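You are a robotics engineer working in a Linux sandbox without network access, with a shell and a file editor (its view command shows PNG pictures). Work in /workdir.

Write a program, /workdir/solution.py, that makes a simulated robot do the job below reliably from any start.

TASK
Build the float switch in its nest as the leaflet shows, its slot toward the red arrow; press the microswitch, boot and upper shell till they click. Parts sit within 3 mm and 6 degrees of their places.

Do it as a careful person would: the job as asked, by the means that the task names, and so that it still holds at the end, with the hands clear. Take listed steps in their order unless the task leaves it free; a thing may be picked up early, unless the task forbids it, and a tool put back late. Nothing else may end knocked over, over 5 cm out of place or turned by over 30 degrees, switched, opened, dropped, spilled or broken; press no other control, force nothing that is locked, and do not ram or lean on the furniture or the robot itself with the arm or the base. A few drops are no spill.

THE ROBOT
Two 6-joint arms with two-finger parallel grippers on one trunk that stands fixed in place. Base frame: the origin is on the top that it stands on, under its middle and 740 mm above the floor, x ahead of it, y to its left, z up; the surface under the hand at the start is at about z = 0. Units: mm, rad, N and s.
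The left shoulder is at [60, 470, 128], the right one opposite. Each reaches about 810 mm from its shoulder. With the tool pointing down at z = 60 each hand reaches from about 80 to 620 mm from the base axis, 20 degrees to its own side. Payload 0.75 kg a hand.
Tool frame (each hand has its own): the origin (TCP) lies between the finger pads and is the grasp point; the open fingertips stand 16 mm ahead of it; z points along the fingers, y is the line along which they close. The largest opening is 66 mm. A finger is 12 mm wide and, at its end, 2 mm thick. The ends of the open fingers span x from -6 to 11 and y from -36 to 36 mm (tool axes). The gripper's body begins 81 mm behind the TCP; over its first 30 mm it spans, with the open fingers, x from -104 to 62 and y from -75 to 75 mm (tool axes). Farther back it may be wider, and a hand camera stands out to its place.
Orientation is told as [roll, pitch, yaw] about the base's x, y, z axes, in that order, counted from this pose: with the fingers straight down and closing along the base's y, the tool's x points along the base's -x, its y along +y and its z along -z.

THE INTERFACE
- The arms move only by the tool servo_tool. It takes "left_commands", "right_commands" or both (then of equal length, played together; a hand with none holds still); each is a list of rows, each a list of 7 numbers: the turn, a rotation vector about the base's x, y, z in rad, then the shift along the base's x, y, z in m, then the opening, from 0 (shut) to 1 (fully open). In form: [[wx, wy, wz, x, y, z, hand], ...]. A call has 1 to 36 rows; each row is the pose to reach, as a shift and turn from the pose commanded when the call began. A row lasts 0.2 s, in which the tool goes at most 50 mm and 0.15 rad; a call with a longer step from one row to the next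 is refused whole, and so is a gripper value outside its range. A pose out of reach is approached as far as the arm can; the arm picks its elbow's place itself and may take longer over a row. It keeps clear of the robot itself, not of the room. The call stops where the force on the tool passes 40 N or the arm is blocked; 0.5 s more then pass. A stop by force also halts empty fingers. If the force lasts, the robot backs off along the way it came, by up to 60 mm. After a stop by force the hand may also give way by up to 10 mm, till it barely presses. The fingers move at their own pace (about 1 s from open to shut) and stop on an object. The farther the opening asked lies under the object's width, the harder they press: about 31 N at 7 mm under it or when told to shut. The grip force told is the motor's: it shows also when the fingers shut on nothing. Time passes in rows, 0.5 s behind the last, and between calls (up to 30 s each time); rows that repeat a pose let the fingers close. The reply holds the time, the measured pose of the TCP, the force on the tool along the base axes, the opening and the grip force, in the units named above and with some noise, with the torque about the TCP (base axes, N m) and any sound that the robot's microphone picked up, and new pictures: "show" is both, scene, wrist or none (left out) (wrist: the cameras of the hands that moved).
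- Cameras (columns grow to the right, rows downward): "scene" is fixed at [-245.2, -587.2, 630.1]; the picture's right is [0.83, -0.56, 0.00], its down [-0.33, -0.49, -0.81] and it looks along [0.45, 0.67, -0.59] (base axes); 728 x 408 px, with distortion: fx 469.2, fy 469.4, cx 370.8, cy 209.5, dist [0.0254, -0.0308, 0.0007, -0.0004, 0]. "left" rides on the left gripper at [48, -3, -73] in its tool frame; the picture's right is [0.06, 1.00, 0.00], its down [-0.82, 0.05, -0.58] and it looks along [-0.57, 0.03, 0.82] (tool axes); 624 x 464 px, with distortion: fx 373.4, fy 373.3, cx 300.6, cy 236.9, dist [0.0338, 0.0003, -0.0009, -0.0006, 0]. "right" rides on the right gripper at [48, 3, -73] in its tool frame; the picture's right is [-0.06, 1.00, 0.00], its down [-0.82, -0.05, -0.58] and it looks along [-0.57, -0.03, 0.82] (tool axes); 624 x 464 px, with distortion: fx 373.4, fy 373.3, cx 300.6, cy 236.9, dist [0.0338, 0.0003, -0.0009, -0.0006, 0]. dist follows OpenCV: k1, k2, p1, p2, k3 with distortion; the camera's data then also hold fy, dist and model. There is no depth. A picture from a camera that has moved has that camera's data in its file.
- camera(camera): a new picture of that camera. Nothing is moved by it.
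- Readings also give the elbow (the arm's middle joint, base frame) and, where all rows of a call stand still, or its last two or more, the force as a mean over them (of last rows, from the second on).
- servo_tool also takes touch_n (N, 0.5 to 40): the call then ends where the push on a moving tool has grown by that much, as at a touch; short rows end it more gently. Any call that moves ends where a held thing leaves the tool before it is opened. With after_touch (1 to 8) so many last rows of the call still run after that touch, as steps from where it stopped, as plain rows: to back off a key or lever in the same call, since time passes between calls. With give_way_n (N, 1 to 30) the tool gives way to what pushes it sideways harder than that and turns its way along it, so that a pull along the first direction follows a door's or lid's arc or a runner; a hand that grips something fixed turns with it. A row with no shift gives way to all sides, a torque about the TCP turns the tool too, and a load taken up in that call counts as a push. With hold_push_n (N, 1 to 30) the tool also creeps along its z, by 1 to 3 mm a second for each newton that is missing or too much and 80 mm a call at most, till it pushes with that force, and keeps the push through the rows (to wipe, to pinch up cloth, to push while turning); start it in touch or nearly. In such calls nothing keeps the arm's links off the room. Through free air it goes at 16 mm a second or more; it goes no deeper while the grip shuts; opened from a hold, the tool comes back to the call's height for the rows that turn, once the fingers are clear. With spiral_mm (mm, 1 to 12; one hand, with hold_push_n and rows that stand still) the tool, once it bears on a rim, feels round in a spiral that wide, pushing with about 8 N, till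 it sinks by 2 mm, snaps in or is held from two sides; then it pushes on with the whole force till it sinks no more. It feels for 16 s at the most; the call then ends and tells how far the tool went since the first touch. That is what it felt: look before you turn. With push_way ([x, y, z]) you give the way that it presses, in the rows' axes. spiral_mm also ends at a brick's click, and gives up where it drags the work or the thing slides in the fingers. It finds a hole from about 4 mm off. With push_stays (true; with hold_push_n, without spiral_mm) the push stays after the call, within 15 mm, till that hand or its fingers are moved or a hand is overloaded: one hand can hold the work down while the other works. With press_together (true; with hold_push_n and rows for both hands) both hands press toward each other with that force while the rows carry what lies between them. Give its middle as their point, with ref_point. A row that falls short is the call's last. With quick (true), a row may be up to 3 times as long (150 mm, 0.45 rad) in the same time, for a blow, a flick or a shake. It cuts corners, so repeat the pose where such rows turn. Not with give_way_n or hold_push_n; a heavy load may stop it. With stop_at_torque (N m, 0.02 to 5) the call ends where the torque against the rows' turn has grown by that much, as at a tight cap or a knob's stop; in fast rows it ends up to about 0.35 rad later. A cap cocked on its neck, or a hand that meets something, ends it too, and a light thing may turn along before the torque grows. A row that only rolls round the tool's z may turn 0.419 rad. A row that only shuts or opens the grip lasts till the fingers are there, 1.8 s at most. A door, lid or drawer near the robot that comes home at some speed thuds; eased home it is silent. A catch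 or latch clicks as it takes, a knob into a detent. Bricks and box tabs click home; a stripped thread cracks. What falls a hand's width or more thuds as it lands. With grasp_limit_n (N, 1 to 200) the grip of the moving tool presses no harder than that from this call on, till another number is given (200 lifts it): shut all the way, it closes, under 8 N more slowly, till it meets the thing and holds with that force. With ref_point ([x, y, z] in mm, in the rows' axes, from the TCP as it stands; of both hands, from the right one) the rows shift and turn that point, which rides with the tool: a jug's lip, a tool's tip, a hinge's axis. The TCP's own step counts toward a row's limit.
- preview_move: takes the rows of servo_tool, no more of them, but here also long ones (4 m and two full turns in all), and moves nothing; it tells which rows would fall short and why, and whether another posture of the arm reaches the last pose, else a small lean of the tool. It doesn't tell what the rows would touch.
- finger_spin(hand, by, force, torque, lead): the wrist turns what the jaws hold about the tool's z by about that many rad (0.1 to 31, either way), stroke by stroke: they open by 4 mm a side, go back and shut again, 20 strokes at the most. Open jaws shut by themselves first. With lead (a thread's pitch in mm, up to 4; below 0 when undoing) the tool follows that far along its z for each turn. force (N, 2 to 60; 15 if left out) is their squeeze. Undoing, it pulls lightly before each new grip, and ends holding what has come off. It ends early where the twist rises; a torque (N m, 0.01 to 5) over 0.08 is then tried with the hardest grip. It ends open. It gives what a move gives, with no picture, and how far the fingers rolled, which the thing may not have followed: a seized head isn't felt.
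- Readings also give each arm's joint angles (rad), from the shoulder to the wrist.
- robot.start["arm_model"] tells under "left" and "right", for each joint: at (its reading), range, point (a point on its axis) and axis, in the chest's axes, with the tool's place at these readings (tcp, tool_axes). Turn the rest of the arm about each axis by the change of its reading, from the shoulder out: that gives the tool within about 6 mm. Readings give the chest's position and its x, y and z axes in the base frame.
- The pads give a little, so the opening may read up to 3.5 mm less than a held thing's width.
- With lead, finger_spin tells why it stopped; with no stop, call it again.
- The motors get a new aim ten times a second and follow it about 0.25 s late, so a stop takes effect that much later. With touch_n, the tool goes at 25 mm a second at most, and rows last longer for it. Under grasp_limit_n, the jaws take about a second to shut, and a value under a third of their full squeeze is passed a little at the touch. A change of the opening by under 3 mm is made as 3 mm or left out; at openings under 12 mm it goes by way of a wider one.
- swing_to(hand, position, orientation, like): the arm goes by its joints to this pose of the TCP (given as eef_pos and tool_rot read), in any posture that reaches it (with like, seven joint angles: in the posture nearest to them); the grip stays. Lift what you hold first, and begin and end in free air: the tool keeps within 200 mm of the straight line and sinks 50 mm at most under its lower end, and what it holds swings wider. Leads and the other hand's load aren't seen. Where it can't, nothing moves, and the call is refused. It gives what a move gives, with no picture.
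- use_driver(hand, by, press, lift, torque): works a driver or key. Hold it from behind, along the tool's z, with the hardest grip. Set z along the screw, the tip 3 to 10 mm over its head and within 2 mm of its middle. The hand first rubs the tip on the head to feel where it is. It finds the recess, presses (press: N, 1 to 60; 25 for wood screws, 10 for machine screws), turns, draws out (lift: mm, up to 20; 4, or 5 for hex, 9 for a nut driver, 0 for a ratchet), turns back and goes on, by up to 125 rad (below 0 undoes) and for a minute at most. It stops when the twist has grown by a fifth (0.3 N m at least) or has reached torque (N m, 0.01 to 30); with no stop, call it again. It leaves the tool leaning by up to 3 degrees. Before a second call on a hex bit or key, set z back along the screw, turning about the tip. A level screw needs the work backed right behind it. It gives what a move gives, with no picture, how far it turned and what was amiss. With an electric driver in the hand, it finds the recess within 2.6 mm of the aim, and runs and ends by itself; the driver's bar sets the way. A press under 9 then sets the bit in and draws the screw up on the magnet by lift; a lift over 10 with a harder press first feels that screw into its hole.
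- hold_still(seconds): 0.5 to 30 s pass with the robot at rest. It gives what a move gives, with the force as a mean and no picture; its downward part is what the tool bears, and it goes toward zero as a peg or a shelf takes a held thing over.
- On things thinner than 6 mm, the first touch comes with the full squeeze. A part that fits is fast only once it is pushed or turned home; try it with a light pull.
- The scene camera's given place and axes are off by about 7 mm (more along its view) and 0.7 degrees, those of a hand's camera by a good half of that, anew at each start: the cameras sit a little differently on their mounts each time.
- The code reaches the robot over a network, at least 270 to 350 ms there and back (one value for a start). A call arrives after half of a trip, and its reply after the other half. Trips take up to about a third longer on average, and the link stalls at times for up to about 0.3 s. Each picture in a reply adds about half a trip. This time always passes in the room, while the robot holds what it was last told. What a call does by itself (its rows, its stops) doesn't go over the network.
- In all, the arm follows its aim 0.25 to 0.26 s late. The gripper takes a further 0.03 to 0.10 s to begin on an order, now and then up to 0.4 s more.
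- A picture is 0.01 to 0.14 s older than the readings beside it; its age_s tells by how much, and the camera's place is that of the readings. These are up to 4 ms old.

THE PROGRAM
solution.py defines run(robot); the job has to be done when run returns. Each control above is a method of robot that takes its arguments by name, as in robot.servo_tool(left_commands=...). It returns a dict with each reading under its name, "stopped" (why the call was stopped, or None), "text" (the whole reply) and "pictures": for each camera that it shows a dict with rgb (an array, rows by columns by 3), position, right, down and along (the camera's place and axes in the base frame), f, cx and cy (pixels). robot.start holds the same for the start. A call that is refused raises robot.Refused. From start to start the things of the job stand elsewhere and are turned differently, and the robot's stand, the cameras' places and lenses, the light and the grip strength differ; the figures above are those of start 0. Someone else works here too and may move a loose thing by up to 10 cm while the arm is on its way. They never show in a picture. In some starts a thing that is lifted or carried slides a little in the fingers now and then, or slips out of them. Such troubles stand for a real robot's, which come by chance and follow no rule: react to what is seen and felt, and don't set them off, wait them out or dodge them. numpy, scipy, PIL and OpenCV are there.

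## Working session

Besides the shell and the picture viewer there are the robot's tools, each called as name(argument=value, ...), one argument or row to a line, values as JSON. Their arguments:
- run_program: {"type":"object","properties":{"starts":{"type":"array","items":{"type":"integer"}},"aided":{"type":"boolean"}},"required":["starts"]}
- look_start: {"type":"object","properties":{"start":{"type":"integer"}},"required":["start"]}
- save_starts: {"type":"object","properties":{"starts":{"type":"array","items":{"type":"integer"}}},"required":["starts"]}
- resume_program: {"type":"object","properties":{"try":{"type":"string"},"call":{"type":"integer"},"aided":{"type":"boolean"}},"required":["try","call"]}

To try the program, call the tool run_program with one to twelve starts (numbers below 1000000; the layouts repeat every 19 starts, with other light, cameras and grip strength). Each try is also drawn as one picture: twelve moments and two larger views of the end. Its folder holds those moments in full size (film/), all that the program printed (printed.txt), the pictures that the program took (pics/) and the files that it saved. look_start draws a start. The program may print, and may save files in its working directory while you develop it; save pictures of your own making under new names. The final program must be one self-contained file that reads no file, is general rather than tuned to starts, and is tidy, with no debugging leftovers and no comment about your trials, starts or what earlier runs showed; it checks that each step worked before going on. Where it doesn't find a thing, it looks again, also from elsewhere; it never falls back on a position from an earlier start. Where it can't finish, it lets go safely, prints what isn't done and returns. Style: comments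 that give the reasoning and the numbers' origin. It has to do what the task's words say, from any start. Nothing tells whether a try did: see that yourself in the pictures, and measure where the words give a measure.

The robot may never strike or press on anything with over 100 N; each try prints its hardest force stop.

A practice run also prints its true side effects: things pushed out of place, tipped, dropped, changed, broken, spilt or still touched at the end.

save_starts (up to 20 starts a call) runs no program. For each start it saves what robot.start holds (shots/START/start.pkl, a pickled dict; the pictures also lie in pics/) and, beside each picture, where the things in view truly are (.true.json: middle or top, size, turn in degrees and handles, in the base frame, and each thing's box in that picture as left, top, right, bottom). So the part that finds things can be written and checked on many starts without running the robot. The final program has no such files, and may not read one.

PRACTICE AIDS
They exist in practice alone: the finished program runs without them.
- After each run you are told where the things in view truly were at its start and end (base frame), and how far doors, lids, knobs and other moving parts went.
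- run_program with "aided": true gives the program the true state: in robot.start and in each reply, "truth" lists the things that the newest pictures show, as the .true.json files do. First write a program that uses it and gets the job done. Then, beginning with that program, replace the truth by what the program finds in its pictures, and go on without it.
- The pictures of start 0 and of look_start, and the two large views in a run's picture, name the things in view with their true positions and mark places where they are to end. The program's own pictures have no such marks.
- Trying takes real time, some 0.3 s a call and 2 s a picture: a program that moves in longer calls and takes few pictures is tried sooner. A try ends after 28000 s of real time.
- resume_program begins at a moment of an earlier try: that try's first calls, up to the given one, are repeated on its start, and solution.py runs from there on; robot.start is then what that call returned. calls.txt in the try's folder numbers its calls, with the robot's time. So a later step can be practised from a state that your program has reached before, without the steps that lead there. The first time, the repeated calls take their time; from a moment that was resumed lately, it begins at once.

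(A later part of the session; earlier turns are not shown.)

```bash
cd /workdir && ls && wc -l src/*.py && cat final.sh mk.sh
```

```text
__pycache__
an1.py
an10.py
an2.py
an3.py
an4.py
an5.py
an6.py
an7.py
an8.py
an9.py
ballacc.py
ballneg.py
ballpos.py
body.py
body2.py
busy.py
busy2.py
c_fing.py
c_lower.py
c_lower2.py
c_nest.py
c_small.py
calib.py
cstat.py
dv.py
ed.py
ev.py
extremes.py
final.sh
fing.py
fitgeo.py
flip.py
fv.py
geo.py
kin.py
lib0.py
lib1.py
mc.py
mc2.py
mc3.py
mc4.py
mc5.py
mcrep.py
merits.py
mk.sh
models.py
mont.py
off.py
pics
plate.py
plate2.py
rep.py
runs
shots
solution.py
src
st.py
start0
t1.py
t10.py
t11.py
t12.py
t13.py
t14.py
t15.py
t16.py
t2.py
t2b.py
t2c.py
t3.py
t4.py
t5.py
t6.py
t7.py
t8.py
t9.py
tmp
tones.py
tr.py
tumb.py
v1.py
v2.py
v3.py
v4.py
   333 src/a_geo.py
   241 src/b_pic.py
   212 src/c_arm.py
   117 src/d_scene.py
    47 src/dev_log.py
    36 src/dev_run.py
   358 src/e_bench.py
   256 src/f_plan.py
   327 src/g_hand.py
   218 src/h_job.py
    35 src/x_ball.py
    19 src/x_body.py
    59 src/x_data.py
    22 src/x_drag.py
    31 src/x_lean.py
    17 src/x_one.py
     4 src/x_stop.py
  2332 total
#!/bin/sh
cd /workdir && cat src/[a-h]_*.py | grep -v -E '^ *(trace|mark)\(' > solution.py && python -m py_compile solution.py && ! grep -n -E '\b(trace|mark)\(|DEG' solution.py
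#!/bin/sh
cd /workdir && cat src/[a-h]_*.py src/dev_log.py src/dev_run.py "$@" > solution.py && python -m py_compile solution.py
```

```bash
cd /workdir && cat src/h_job.py
```

```text
# ---------------------------------------------------------------- the job

class Job:
    """Both hands at the bench. One works at a time, while the other is parked."""

    TRIES = 20  # moves and searches for one part; it needs up to 3, and each slip adds 2 or 3

    def __init__(self, robot):
        self.hands = [Hand(robot, side) for side in ('left', 'right')]
        self.bench, self.asides = Bench(self.hands), cycle([0, 50, -40])
        for hand in self.hands:
            hand.bench = self.bench

    def survey(self):
        """Pictures of the whole table, each hand of its half, and each time from other places than the last."""
        views, aside = [], next(self.asides)
        for hand in self.hands:
            self.make_way(hand)
            hand.aimed_opening = FULL_OPENING
            # The fingers leave free a strip of about 25 degrees, so these views overlap by half.
            for y, pitches in ((260, (-8, 4, 16, 28)), (100, (33, 21, 9, -3))):
                for pitch in pitches:
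                    station = hand.station(y + aside, pitch + aside / 10)
                    if hand.solve(station) is not None:
                        hand.travel(station)
                        views.append(View(hand))
            hand.park()
        return views

    def calibrate(self):
        """Each camera sees its own fingers, and then the nest from many sides: that tells how the arm's
        readings are off. The leaflet, by which the table's free top is known, is placed anew as that improves."""
        bench = self.bench
        for hand in self.hands:
            hand.swing(hand.solve(hand.station(360)))
        for hand in self.hands:
            hand.see_fingers()
        mark('survey')
        views = []
        for _ in range(3):
            views += self.survey()
            bench.find_leaflet(views)
            bench.find_nest(views)
            if NEST in bench.things:
                break
        else:
            raise GiveUp('the nest is not to be seen')
        bench.find_leaflet(views)
        mark('nest')
        for hand in self.hands:
            for yaw, roll, pitch, distance in ((0, 0, 0, 230), (50, 0, 20, 200), (100, 15, 0, 200), (100, 0, 0, 170),
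                                               (0, 0, -20, 200), (-50, 0, 0, 170)):
                turns = [tool_turn(-hand.sign * np.radians(yaw), np.radians([-hand.sign * (roll + more), pitch]))
                         for more in (0, 10, 20, 30)]
                view = hand.view_from(bench.things[NEST].pose[:3, 3], distance, turns)
                if view and bench.sight_nest(view):
                    views.append(view)
            hand.park()
        bench.find_leaflet(views)
        bench.find_parts(views, ORDER)
        bench.scene.lasting = len(bench.scene.sightings)

    def look_down(self, T, distance, yaw):
        """A view of a place from above, by the hand on its side or else by the other; None if neither gets there."""
        for hand in sorted(self.hands, key=lambda hand: -hand.sign * T[1, 3]):
            self.make_way(hand)
            hand.aimed_opening = FULL_OPENING
            turns = [tool_turn(-hand.sign * yaw, np.radians([-hand.sign * roll, pitch]))
                     for roll in (0, 15, 30) for pitch in (0, 15, 30, -15)]
            view = hand.view_from(T[:3, 3] * [1, 1, 0], distance, turns)
            if view:
                return view
        return None

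    def take_stock(self, part):
        """Look for a part where it was last: from near, from higher up and from another side.
        Then look at what a mishap may have moved beside it."""
        bench = self.bench
        for distance, yaw in ((180, 0), (290, 0), (180, 1.3)):
            if part not in bench.things:
                bench.note(part, bench.last_seen[part])
            view = self.look_down(bench.things[part].pose, distance, yaw)
            if view and bench.in_view(view, NEST):
                bench.sight(view, NEST, 6, 0.7)
            # It may have dropped straight into its place.
            due = view and part is self.left_to_do()[0] and not part.clicks
            if due and apart(bench.things[part].pose, bench.home(part), 0) < 30 and bench.in_place(view, part, 0.68):
                bench.count_as_built(part)
                break
            if view and bench.locate(view, part, 9):
                view.arm.take_in(view)
                break
            bench.lose(part)
        for other in ORDER if view else ():
            if other is part or other not in bench.things or not bench.in_view(view, other):
                continue
            if other not in bench.built:
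                if not bench.locate(view, other, 3):
                    bench.lose(other)
            elif other in (WEIGHT, CAGE, BALL) and not bench.in_place(view, other):
                bench.built.remove(other)
                bench.lose(other)

    def find(self, part):
        """Look for a part: round where it was last, then over the whole table and closely at both ends of the nest."""
        bench = self.bench
        if part in bench.things or part in bench.last_seen:
            self.take_stock(part)
        if part not in bench.things:
            ends = [bench.things[NEST].pose @ flat(x, 0, 0) for x in (-45, 45)]
            views = self.survey() + [self.look_down(end, 200, yaw) for yaw in (0, 1.3) for end in ends]
            bench.find_parts([view for view in views if view], ORDER, fallen=True)
        if part not in bench.things:
            print(f'The {part.name} is not to be seen.')

    def make_way(self, hand):
        for other in self.hands:
            if other is not hand:
                other.park()

    def check_ball(self):
        """Pressing the other parts home may have set the ball rolling: see to it before the upper shell hides it."""
        bench, move = self.bench, Planner(self.bench, self.hands, BALL).touch_ball()
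        if move:
            mark('check ball')
            self.make_way(move.arm)
            if move.arm.centre_ball(move):
                return
        views = (self.look_down(bench.home(BALL), 180, yaw) for yaw in (0, 1.3))
        if not any(view and bench.in_place(view, BALL) for view in views):
            bench.built.remove(BALL)
            bench.lose(BALL)
            raise Moved('the ball is no longer in its cage')

    def shift(self, part, clear_away):
        """One move of a part, into the nest or on the way there."""
        move = Planner(self.bench, self.hands, part).plan(clear_away)
        if not move:
            raise Trouble(f'no hand can take the {part.name}')
        if part is UPPER and move.into_nest and not self.bench.lies_on(part, self.bench.things[part].pose):
            self.check_ball()
        hand = move.arm
        trace('MOVE', part.name, hand.side, 'into nest' if move.into_nest else move.goal[:3, 3], 'tilt', round(np.degrees(np.arccos(min(1, -(self.bench.things[part].pose @ move.grip)[2, 2])))), 'cost', round(move.cost, 1), 'at', self.bench.things[part].pose[:3, 3])
        self.make_way(hand)
        self.bench.failures.append(move)
        mark('pick ' + part.name)
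        if isinstance(move, Drag):
            hand.drag(move)
            self.find(part)
            # Beyond the 45 mm of room that a spot has, the drag counts as failed, so that another is chosen.
            if part in self.bench.things and apart(self.bench.things[part].pose, move.goal, 0) > 45:
                raise Moved(f'the {part.name} has not come along')
        elif move.into_nest:
            hand.pick(move)
            mark('in ' + part.name)
            hand.set_in()
        else:
            hand.pick(move)
            mark('put ' + part.name)
            hand.put_down(move.goal)
        self.bench.failures.pop()

    def left_to_do(self):
        return [part for part in ORDER if part not in self.bench.built]

    def next_part(self, tries):
        """The part that is due by the leaflet, unless a later one must be seen to first: one whose place
        isn't known, since no hand can keep clear of that, or one that lies in the nest or the lower shell."""
        things, (due, *later) = self.bench.things, self.left_to_do()
        unseen = [part for part in later if part not in things and tries[part] < 3]
        in_the_way = [part for part in later if part in things and self.bench.lies_on(part, things[part].pose)]
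        return (unseen + in_the_way + [due])[0]

    def build(self):
        """Move part after part; after trouble, first get clear and find that part again."""
        tries, troubled = dict.fromkeys(ORDER, 0), None
        while self.left_to_do():
            part = troubled or self.next_part(tries)
            tries[part] += 1
            if tries[part] > self.TRIES:
                raise GiveUp(f"the {part.name} {'would not go in' if part in self.bench.things else 'was not found'}")
            try:
                if troubled or part not in self.bench.things:
                    mark('find ' + part.name)
                    for hand in self.hands:
                        hand.recover()
                    if part not in self.bench.built:
                        self.find(part)
                    troubled = None
                else:
                    self.shift(part, clear_away=part is not self.left_to_do()[0])
            except (Trouble, np.linalg.LinAlgError) as trouble:
                print(f'Trying again: {trouble}.')
                trace('TROUBLE', trouble)
                troubled = None if isinstance(trouble, Moved) else part

    def wind_up(self):
        """Put down what a hand still holds and take both hands away."""
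        for hand in self.hands:
            try:
                hand.recover()
                hand.park()
            except (Trouble, GiveUp) as trouble:
                print(f'The {hand.side} hand is not put away: {trouble}.')


def run(robot):
    job = Job(robot)
    try:
        job.calibrate()
        job.build()
        print('The float switch is built.')
    except Exception as reason:  # whatever it is, no hand may be left holding or pressing on something
        trace(traceback.format_exc())
        print(f"Not done, as {reason}. Still to go in: {', '.join(part.name for part in job.left_to_do())}.")
    job.wind_up()
```

```bash
cd /workdir && cat src/f_plan.py
```

```text
# ---------------------------------------------------------------- where a hand can go

# The gripper's body as the robot's description gives it, taken to go on like that up to the
# wrist, and a 42 mm camera round the camera's place.
BODY = [np.vstack([rect(83, 75, z, x=-21) for z in (-200, -81)]), np.vstack([rect(19, 24, z, x=47) for z in (-100, -61)])]
FINGER = finger_shape(0, -81)[0][1]
BODY_HULLS, FINGER_HULL = [hull(corners) for corners in BODY], hull(FINGER)


def room(points, T, opening, load=None):
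    """The least gaps that the fingers, the gripper's body and the load of a tool at T leave to some points
    and to the table."""
    def gap(planes, others, corners):
        least = (others @ planes[:, :3].T + planes[:, 3]).max(1).min(initial=99)
        return min(least, apply(T, corners)[:, 2].min())
    points = apply(inv(T), points)
    points = points[(abs(points + [0, 0, 60]) < [130, 100, 150]).all(1)]  # a box round the hand
    folded = np.c_[points[:, 0], abs(points[:, 1]) - opening / 2, points[:, 2]]
    fingers = gap(FINGER_HULL, folded, FINGER)
    body = min(gap(planes, points, corners) for planes, corners in zip(BODY_HULLS, BODY))
    if not load:
        return fingers, body, 99
    near = apply(inv(load.pose), points)
    near = near[norm(near, axis=1) < load.part.reach + 45]
    return fingers, body, gap(load.part.hull, near, apply(load.pose, load.part.mesh.corners))


class Move:
    """One pick and place: the tool's pose in the part's frame, the part's width between the jaws
    (0: it is only touched from above), the opening to come with, and where the part goes: a pose
    on the table or, into the nest, one like Part.place."""

    def __init__(self, arm, part, grip, width, opening, cost):
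        self.arm, self.part, self.grip, self.width, self.opening, self.cost = arm, part, grip, width, opening, cost
        self.goal, self.into_nest = None, False

    def to(self, goal, cost, into_nest=False):
        """This pick with a goal, at so much more cost."""
        move = type(self)(self.arm, self.part, self.grip, self.width, self.opening, self.cost + cost)
        move.goal, move.into_nest = goal, into_nest
        return move


class Drag(Move):
    """A move in which the part slides over the table."""


def cheapest(moves):
    return min(filter(None, moves), key=lambda move: move.cost, default=None)


class Planner:
    """Chooses the next move for a part. A part is set in only from straight above with the jaws closing
    across the shell. Where no hand can take it like that, it is first put down elsewhere, or stood up.
    Costs weigh what makes a move less sure: a joint at its limit, tight jaws or a tight body cost 3 each,
    a radian of lean 4, and having gone wrong before 2."""

    BACK = 50.0  # mm from which a hand comes in along its fingers: the part is then in full view
    RELAY = 4.0  # what putting a part down on the way costs
    # For each joint, rad from its limits: what must be left for corrections of some mm, and from where on it is at ease.
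    SPARE, EASE = np.array([[0.02, 0.08, 0.2, 0.08, 0.06, 0.12], [0.09, 0.3, 0.6, 0.4, 0.2, 0.5]])

    def __init__(self, bench, arms, part):
        self.bench, self.arms, self.part = bench, arms, part
        self.points, self.leaflet = bench.obstacles(part), apply(bench.things[LEAFLET].pose, LEAFLET.skin)

    def strain(self, arm, T, back):
        """How awkward (from 0 up) it is for an arm to get to T from the pose back; None if it can't."""
        q = arm.solve(T, spare=self.SPARE)
        if q is None or arm.solve(back, q + arm.errors[:6], 0.5 * self.SPARE) is None:
            return None
        return 3 * ramp(np.minimum(q - arm.limits[:, 0], arm.limits[:, 1] - q), self.EASE, self.SPARE).sum()

    def distrust(self, arm, grip):
        """What it costs that this grip has gone wrong before."""
        return 2 * sum(old.arm is arm and apart(old.grip, grip, 40) < 5 for old in self.bench.failures)

    def picks(self, T, axes, tilts):
        """The ways to take the part at T with the jaws closing along one of its own axes, best first."""
        part, moves = self.part, []
        up = np.round(T[2, :3] / abs(T[2, :3]).max() * 0.51)  # the one of its own axes that points up most
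        # A shell may be taken off its middle and, among other things, a part by its top.
        alongs = (0, 20, -20) if part in (LOWER, UPPER) else (0,)
        rises = (0, 4, 8) if self.bench.askew(part, T) and part not in (LOWER, BALL) else (0,)
        for axis, sign, tilt, along, rise in product(axes, (1, -1), np.radians(tilts), alongs, rises):
            if abs(axis @ up) > 0.1:
                continue
            R = turn(axis * sign * tilt) @ np.transpose([cross(axis * sign, -up), axis * sign, -up])
            # The lower corner of a leaning fingertip stays 3 mm over the table, and the tip 4 mm under the part's top.
            tip = np.array([along, 0, max(part.grip, 3 + 5 * abs(np.sin(tilt)))]) if up[2] > 0 else part.middle
            tip = tip + up * min(rise, abs(up) @ part.size / 2 - 4 - up @ (tip - part.middle))
            grip, width = pose(tip - R @ TIP, R), part.size[np.argmax(abs(axis))]
            for arm in self.arms:
                strain = self.strain(arm, T @ grip, T @ grip @ pose(-UP * self.BACK))
                if strain is None:
                    continue
                # The hand arrives within about 2 mm: open as wide as leaves the fingers' backs that much room.
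                for play in (14, 10, 7, 5):
                    opening = min(width + play, FULL_OPENING)
                    fingers, body, _ = room(self.points, T @ grip, opening)
                    if fingers > min(2.4, (play - 3) / 4):
                        cost = strain + 4 * abs(tilt) + abs(along) / 8 + rise + ramp(play, 14, 5) * 3 + ramp(body, 20, 4) * 3
                        moves += [Move(arm, part, grip, width, opening, cost + self.distrust(arm, grip))] * bool(body > 4)
                        break
        return sorted(moves, key=lambda move: move.cost)

    def closing_axes(self, final):
        """The part's own axes along which the jaws may close on it; for the final move, only across the shell."""
        if self.part is BALL:
            return [turn(UP * yaw)[1] for yaw in np.arange(6) * np.pi / 6]
        x, y, z = np.eye(3)
        return [y] if final or self.part in (LOWER, UPPER) else [y, z] if self.part is BOOT else [y, x, z]

    def direct(self, T):
        """The best move from T straight into the nest, or None."""
        part, moves = self.part, []
        place = self.bench.things[NEST].pose @ part.place
        for move in self.picks(T, self.closing_axes(True), [0]) if T[2, 2] > 0.9 else ():
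            # The ball goes in with whichever of its axes the jaws close along across the shell.
            squared = flat(0, 0, 0, np.arctan2(move.grip[0, 1], move.grip[1, 1]) if part is BALL else 0)
            for spin in (squared, squared @ HALF_TURN)[:1 + part.alike]:
                tool = place @ spin @ move.grip
                strain = self.strain(move.arm, tool, raised(tool, 40))
                if strain is not None and room(self.leaflet, tool, 0)[1] > 5:
                    moves.append(move.to(part.place @ spin, strain, True))
        return cheapest(moves)

    def spots(self, T):
        """Free places on the table as (cost, place), those first that are little out of the way from T
        to the nest, have 45 mm of room all round and lie in the middle of the hands' reach."""
        places, nest = np.mgrid[150:430:30.0, -360:361:30.0].reshape(2, -1).T, self.bench.things[NEST].pose[:2, 3]
        low = self.points[self.points[:, 2] < 60][::3, :2]
        gaps = np.array([norm(low - place, axis=1).min() for place in places]) - self.part.reach
        detour = norm(places - T[:2, 3], axis=1) + norm(places - nest, axis=1) - norm(nest - T[:2, 3])
        costs = (detour + 4 * np.maximum(45 - gaps, 0) + 0.3 * abs(places[:, 0] - 300)) / 70
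        return [(costs[k], places[k]) for k in np.argsort(costs) if gaps[k] > 12 and self.bench.on_table(*places[k])]

    def landing(self, move, goal):
        """The move, ending on the table at goal; None if the hand doesn't get there."""
        tool = goal @ move.grip
        strain = self.strain(move.arm, tool, raised(tool, 40))
        if strain is not None:
            fingers, body, _ = room(self.points, tool, move.width + 10)
            if fingers > 2.4 and body > 6:
                return move.to(goal, self.RELAY + strain + ramp(body, 20, 6) * 3)
        return None

    def carries(self, T, rest):
        """The picks at T with which the part can be put down in the resting pose rest. For a quarter turn
        the hand leans one way to take it and the other way to put it down."""
        axes = [axis for axis in self.closing_axes(False) if abs(rest[2, :3] @ axis) < 0.5]
        tilts = (40, 47, 50) if rest[2, :3] @ T[2, :3] < 0.5 else (0, 12, 22, 30, 35, 40, 44)
        moves = self.picks(T, axes, sorted({sign * tilt for tilt in tilts for sign in (1, -1)}))
        # The gripper's body meets the table at a lean of some 50 degrees, toward its wide side sooner.
        moves = [move for move in moves if (rest @ move.grip)[2, 2] < -np.cos(np.radians(51))]
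        return [move for move in moves if room(np.empty((0, 3)), rest @ move.grip, 0)[1] > 6][:24]

    def relay(self, moves, rest, spots, then=None, best=None):
        """The cheapest of some picks and spots to put the part down at, counting the move then(goal) that follows."""
        found = 0
        for (detour, spot), yaw in product(spots if moves else (), np.arange(12) * np.pi / 6):
            # Something a little cheaper isn't worth a long search.
            bound = best.cost - detour - 1 - 0.3 * found if best else np.inf
            if bound < moves[0].cost + self.RELAY:
                break
            goal = flat(*spot, 0, yaw) @ rest
            move = next(filter(None, (self.landing(move, goal) for move in moves if move.cost + self.RELAY < bound)), None)
            following = then(goal) if then and move and move.cost < bound else None
            if move and (following or not then):
                best, found = cheapest([best, move.to(goal, detour + (following.cost if then else 0))]), found + 1
        return best

    def same_rest(self, T):
        """The resting pose that is most like T."""
        return rested(self.part, pose(-T[:3, :3] @ self.part.middle, T[:3, :3]))

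    def upright_pick(self, T):
        return cheapest(self.picks(T, self.closing_axes(True), [0]))

    def stand_up(self, T, spots=None):
        """The move that turns the part by a quarter toward upright, on the spot unless others are given."""
        upright, on_end, *_ = resting_poses(self.part, True)
        rest = on_end if T[2, 2] < -0.5 or self.part is BOOT and abs(T[2, 1]) > 0.5 else upright
        then = (self.direct if spots else self.upright_pick) if rest is upright else None
        return self.relay(self.carries(T, rest), rest, spots or [(0, apply(T, self.part.middle)[:2])], then)

    def way_out(self, move, T):
        """Where to put down a part that is in the hand at T, lying as it is most nearly held."""
        return self.relay([move], self.same_rest(T), self.spots(T))

    def drags(self, T):
        """The ways to get hold of the part at T, if not squarely, best first. A shell is held under the shut
        fingertips. A smaller part would tip over under them, and is pinched at its middle instead."""
        part, moves, middle, skin = self.part, [], apply(T, self.part.middle), apply(T, self.part.skin)
        # The hand leans about the jaws' line, best with the camera uppermost (above 0), where it sees more.
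        # On a shell's top the fingertips hold only that way round and up to about 40 degrees; else they slide.
        shell = part in (LOWER, UPPER)
        leans = np.radians([25, 32, 39] + [46, 52, -25, -32, -39, -46, -52] * (not shell))
        # The lower corner of a leaning fingertip is up to 5 mm under its middle, and stays 3 mm over the table.
        top, waist = middle * [1, 1, 2], np.r_[middle[:2], max(middle[2], 8)]
        tips = [top + along * T[:3, 0] for along in (0, 30, -30)] if shell else [waist]
        for arm, yaw, lean, tip in product(self.arms, np.arange(24) * np.pi / 12, leans, tips):
            R = turn(UP * yaw) @ tool_turn(0, (0, lean))
            width = 0 if shell else 2 * abs((skin - middle) @ R[:, 1]).max()
            tool, opening = pose(tip - R @ TIP, R), 40 if shell else width + 12
            strain = self.strain(arm, tool, tool @ pose(-UP * self.BACK)) if opening <= FULL_OPENING else None
            if strain is not None:
                cost = strain + 4 * abs(lean) + 2 * (lean < 0) + (norm((tip - middle)[:2]) + width) / 20
                moves.append(Drag(arm, part, inv(T) @ tool, width, opening, cost + self.distrust(arm, inv(T) @ tool)))
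        return sorted(moves, key=lambda move: move.cost)

    def drag(self, T, spots):
        """Beside the trunk or the leaflet a hand gets to a part only leaning away from them, and its jaws may then
        not close square to the part. It can still draw it to the nearest free spot where they do."""
        middle, skin = apply(T, self.part.middle), apply(T, self.part.skin[::4])
        low = cKDTree(self.points[self.points[:, 2] < 2 * middle[2]])

        def roomy(move, step):
            fingers, body, _ = room(self.points, pose(step) @ T @ move.grip, move.opening if move.width else 0)
            return fingers > 2.4 and body > 6
        moves = [move for move in self.drags(T) if roomy(move, np.zeros(3))]
        for spot in sorted((spot for _, spot in spots), key=lambda spot: norm(spot - middle[:2]))[:30]:
            steps = np.linspace(0, 1, 20)[1:, None] * np.r_[spot - middle[:2], 0]
            goal = pose(steps[-1]) @ T
            if all(low.query(skin + step)[0].min() > 5 for step in steps) and self.carries(goal, self.same_rest(goal)):
                for move in moves:
                    reached = self.strain(move.arm, goal @ move.grip, raised(goal @ move.grip, 50)) is not None
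                    if reached and all(roomy(move, step) for step in steps):
                        return move.to(goal, 0)
        return None

    def touch_ball(self):
        """The move that has the shut fingertips on top of the ball in its cage."""
        moves = []
        for arm, spin in product(self.arms, (np.eye(4), HALF_TURN)):
            grip = spin @ pose(UP * BALL.size[2], DOWN) @ pose(-TIP)
            tool = self.bench.home(BALL) @ grip
            strain = self.strain(arm, tool, raised(tool, 30))
            moves += [Move(arm, BALL, grip, 0, 40, strain)] * (strain is not None)
        return cheapest(moves)

    def plan(self, clear_away=False):
        """The best next move, or None. A part that is only to be cleared away doesn't go into the nest."""
        T = self.bench.things[self.part].pose
        rest, spots = self.same_rest(T), self.spots(T)
        if T[2, 2] < 0.7:
            move = self.stand_up(T, spots) or self.relay(self.carries(T, rest), rest, spots, self.stand_up)
        else:
            direct = None if clear_away else self.direct(T)
            if direct and direct.cost < self.RELAY:
                return direct
            moves = self.carries(T, rest)
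            move = self.relay(moves, rest, spots, self.direct, direct) or self.relay(moves, rest, spots, self.upright_pick)
        return move or self.drag(T, spots)
```

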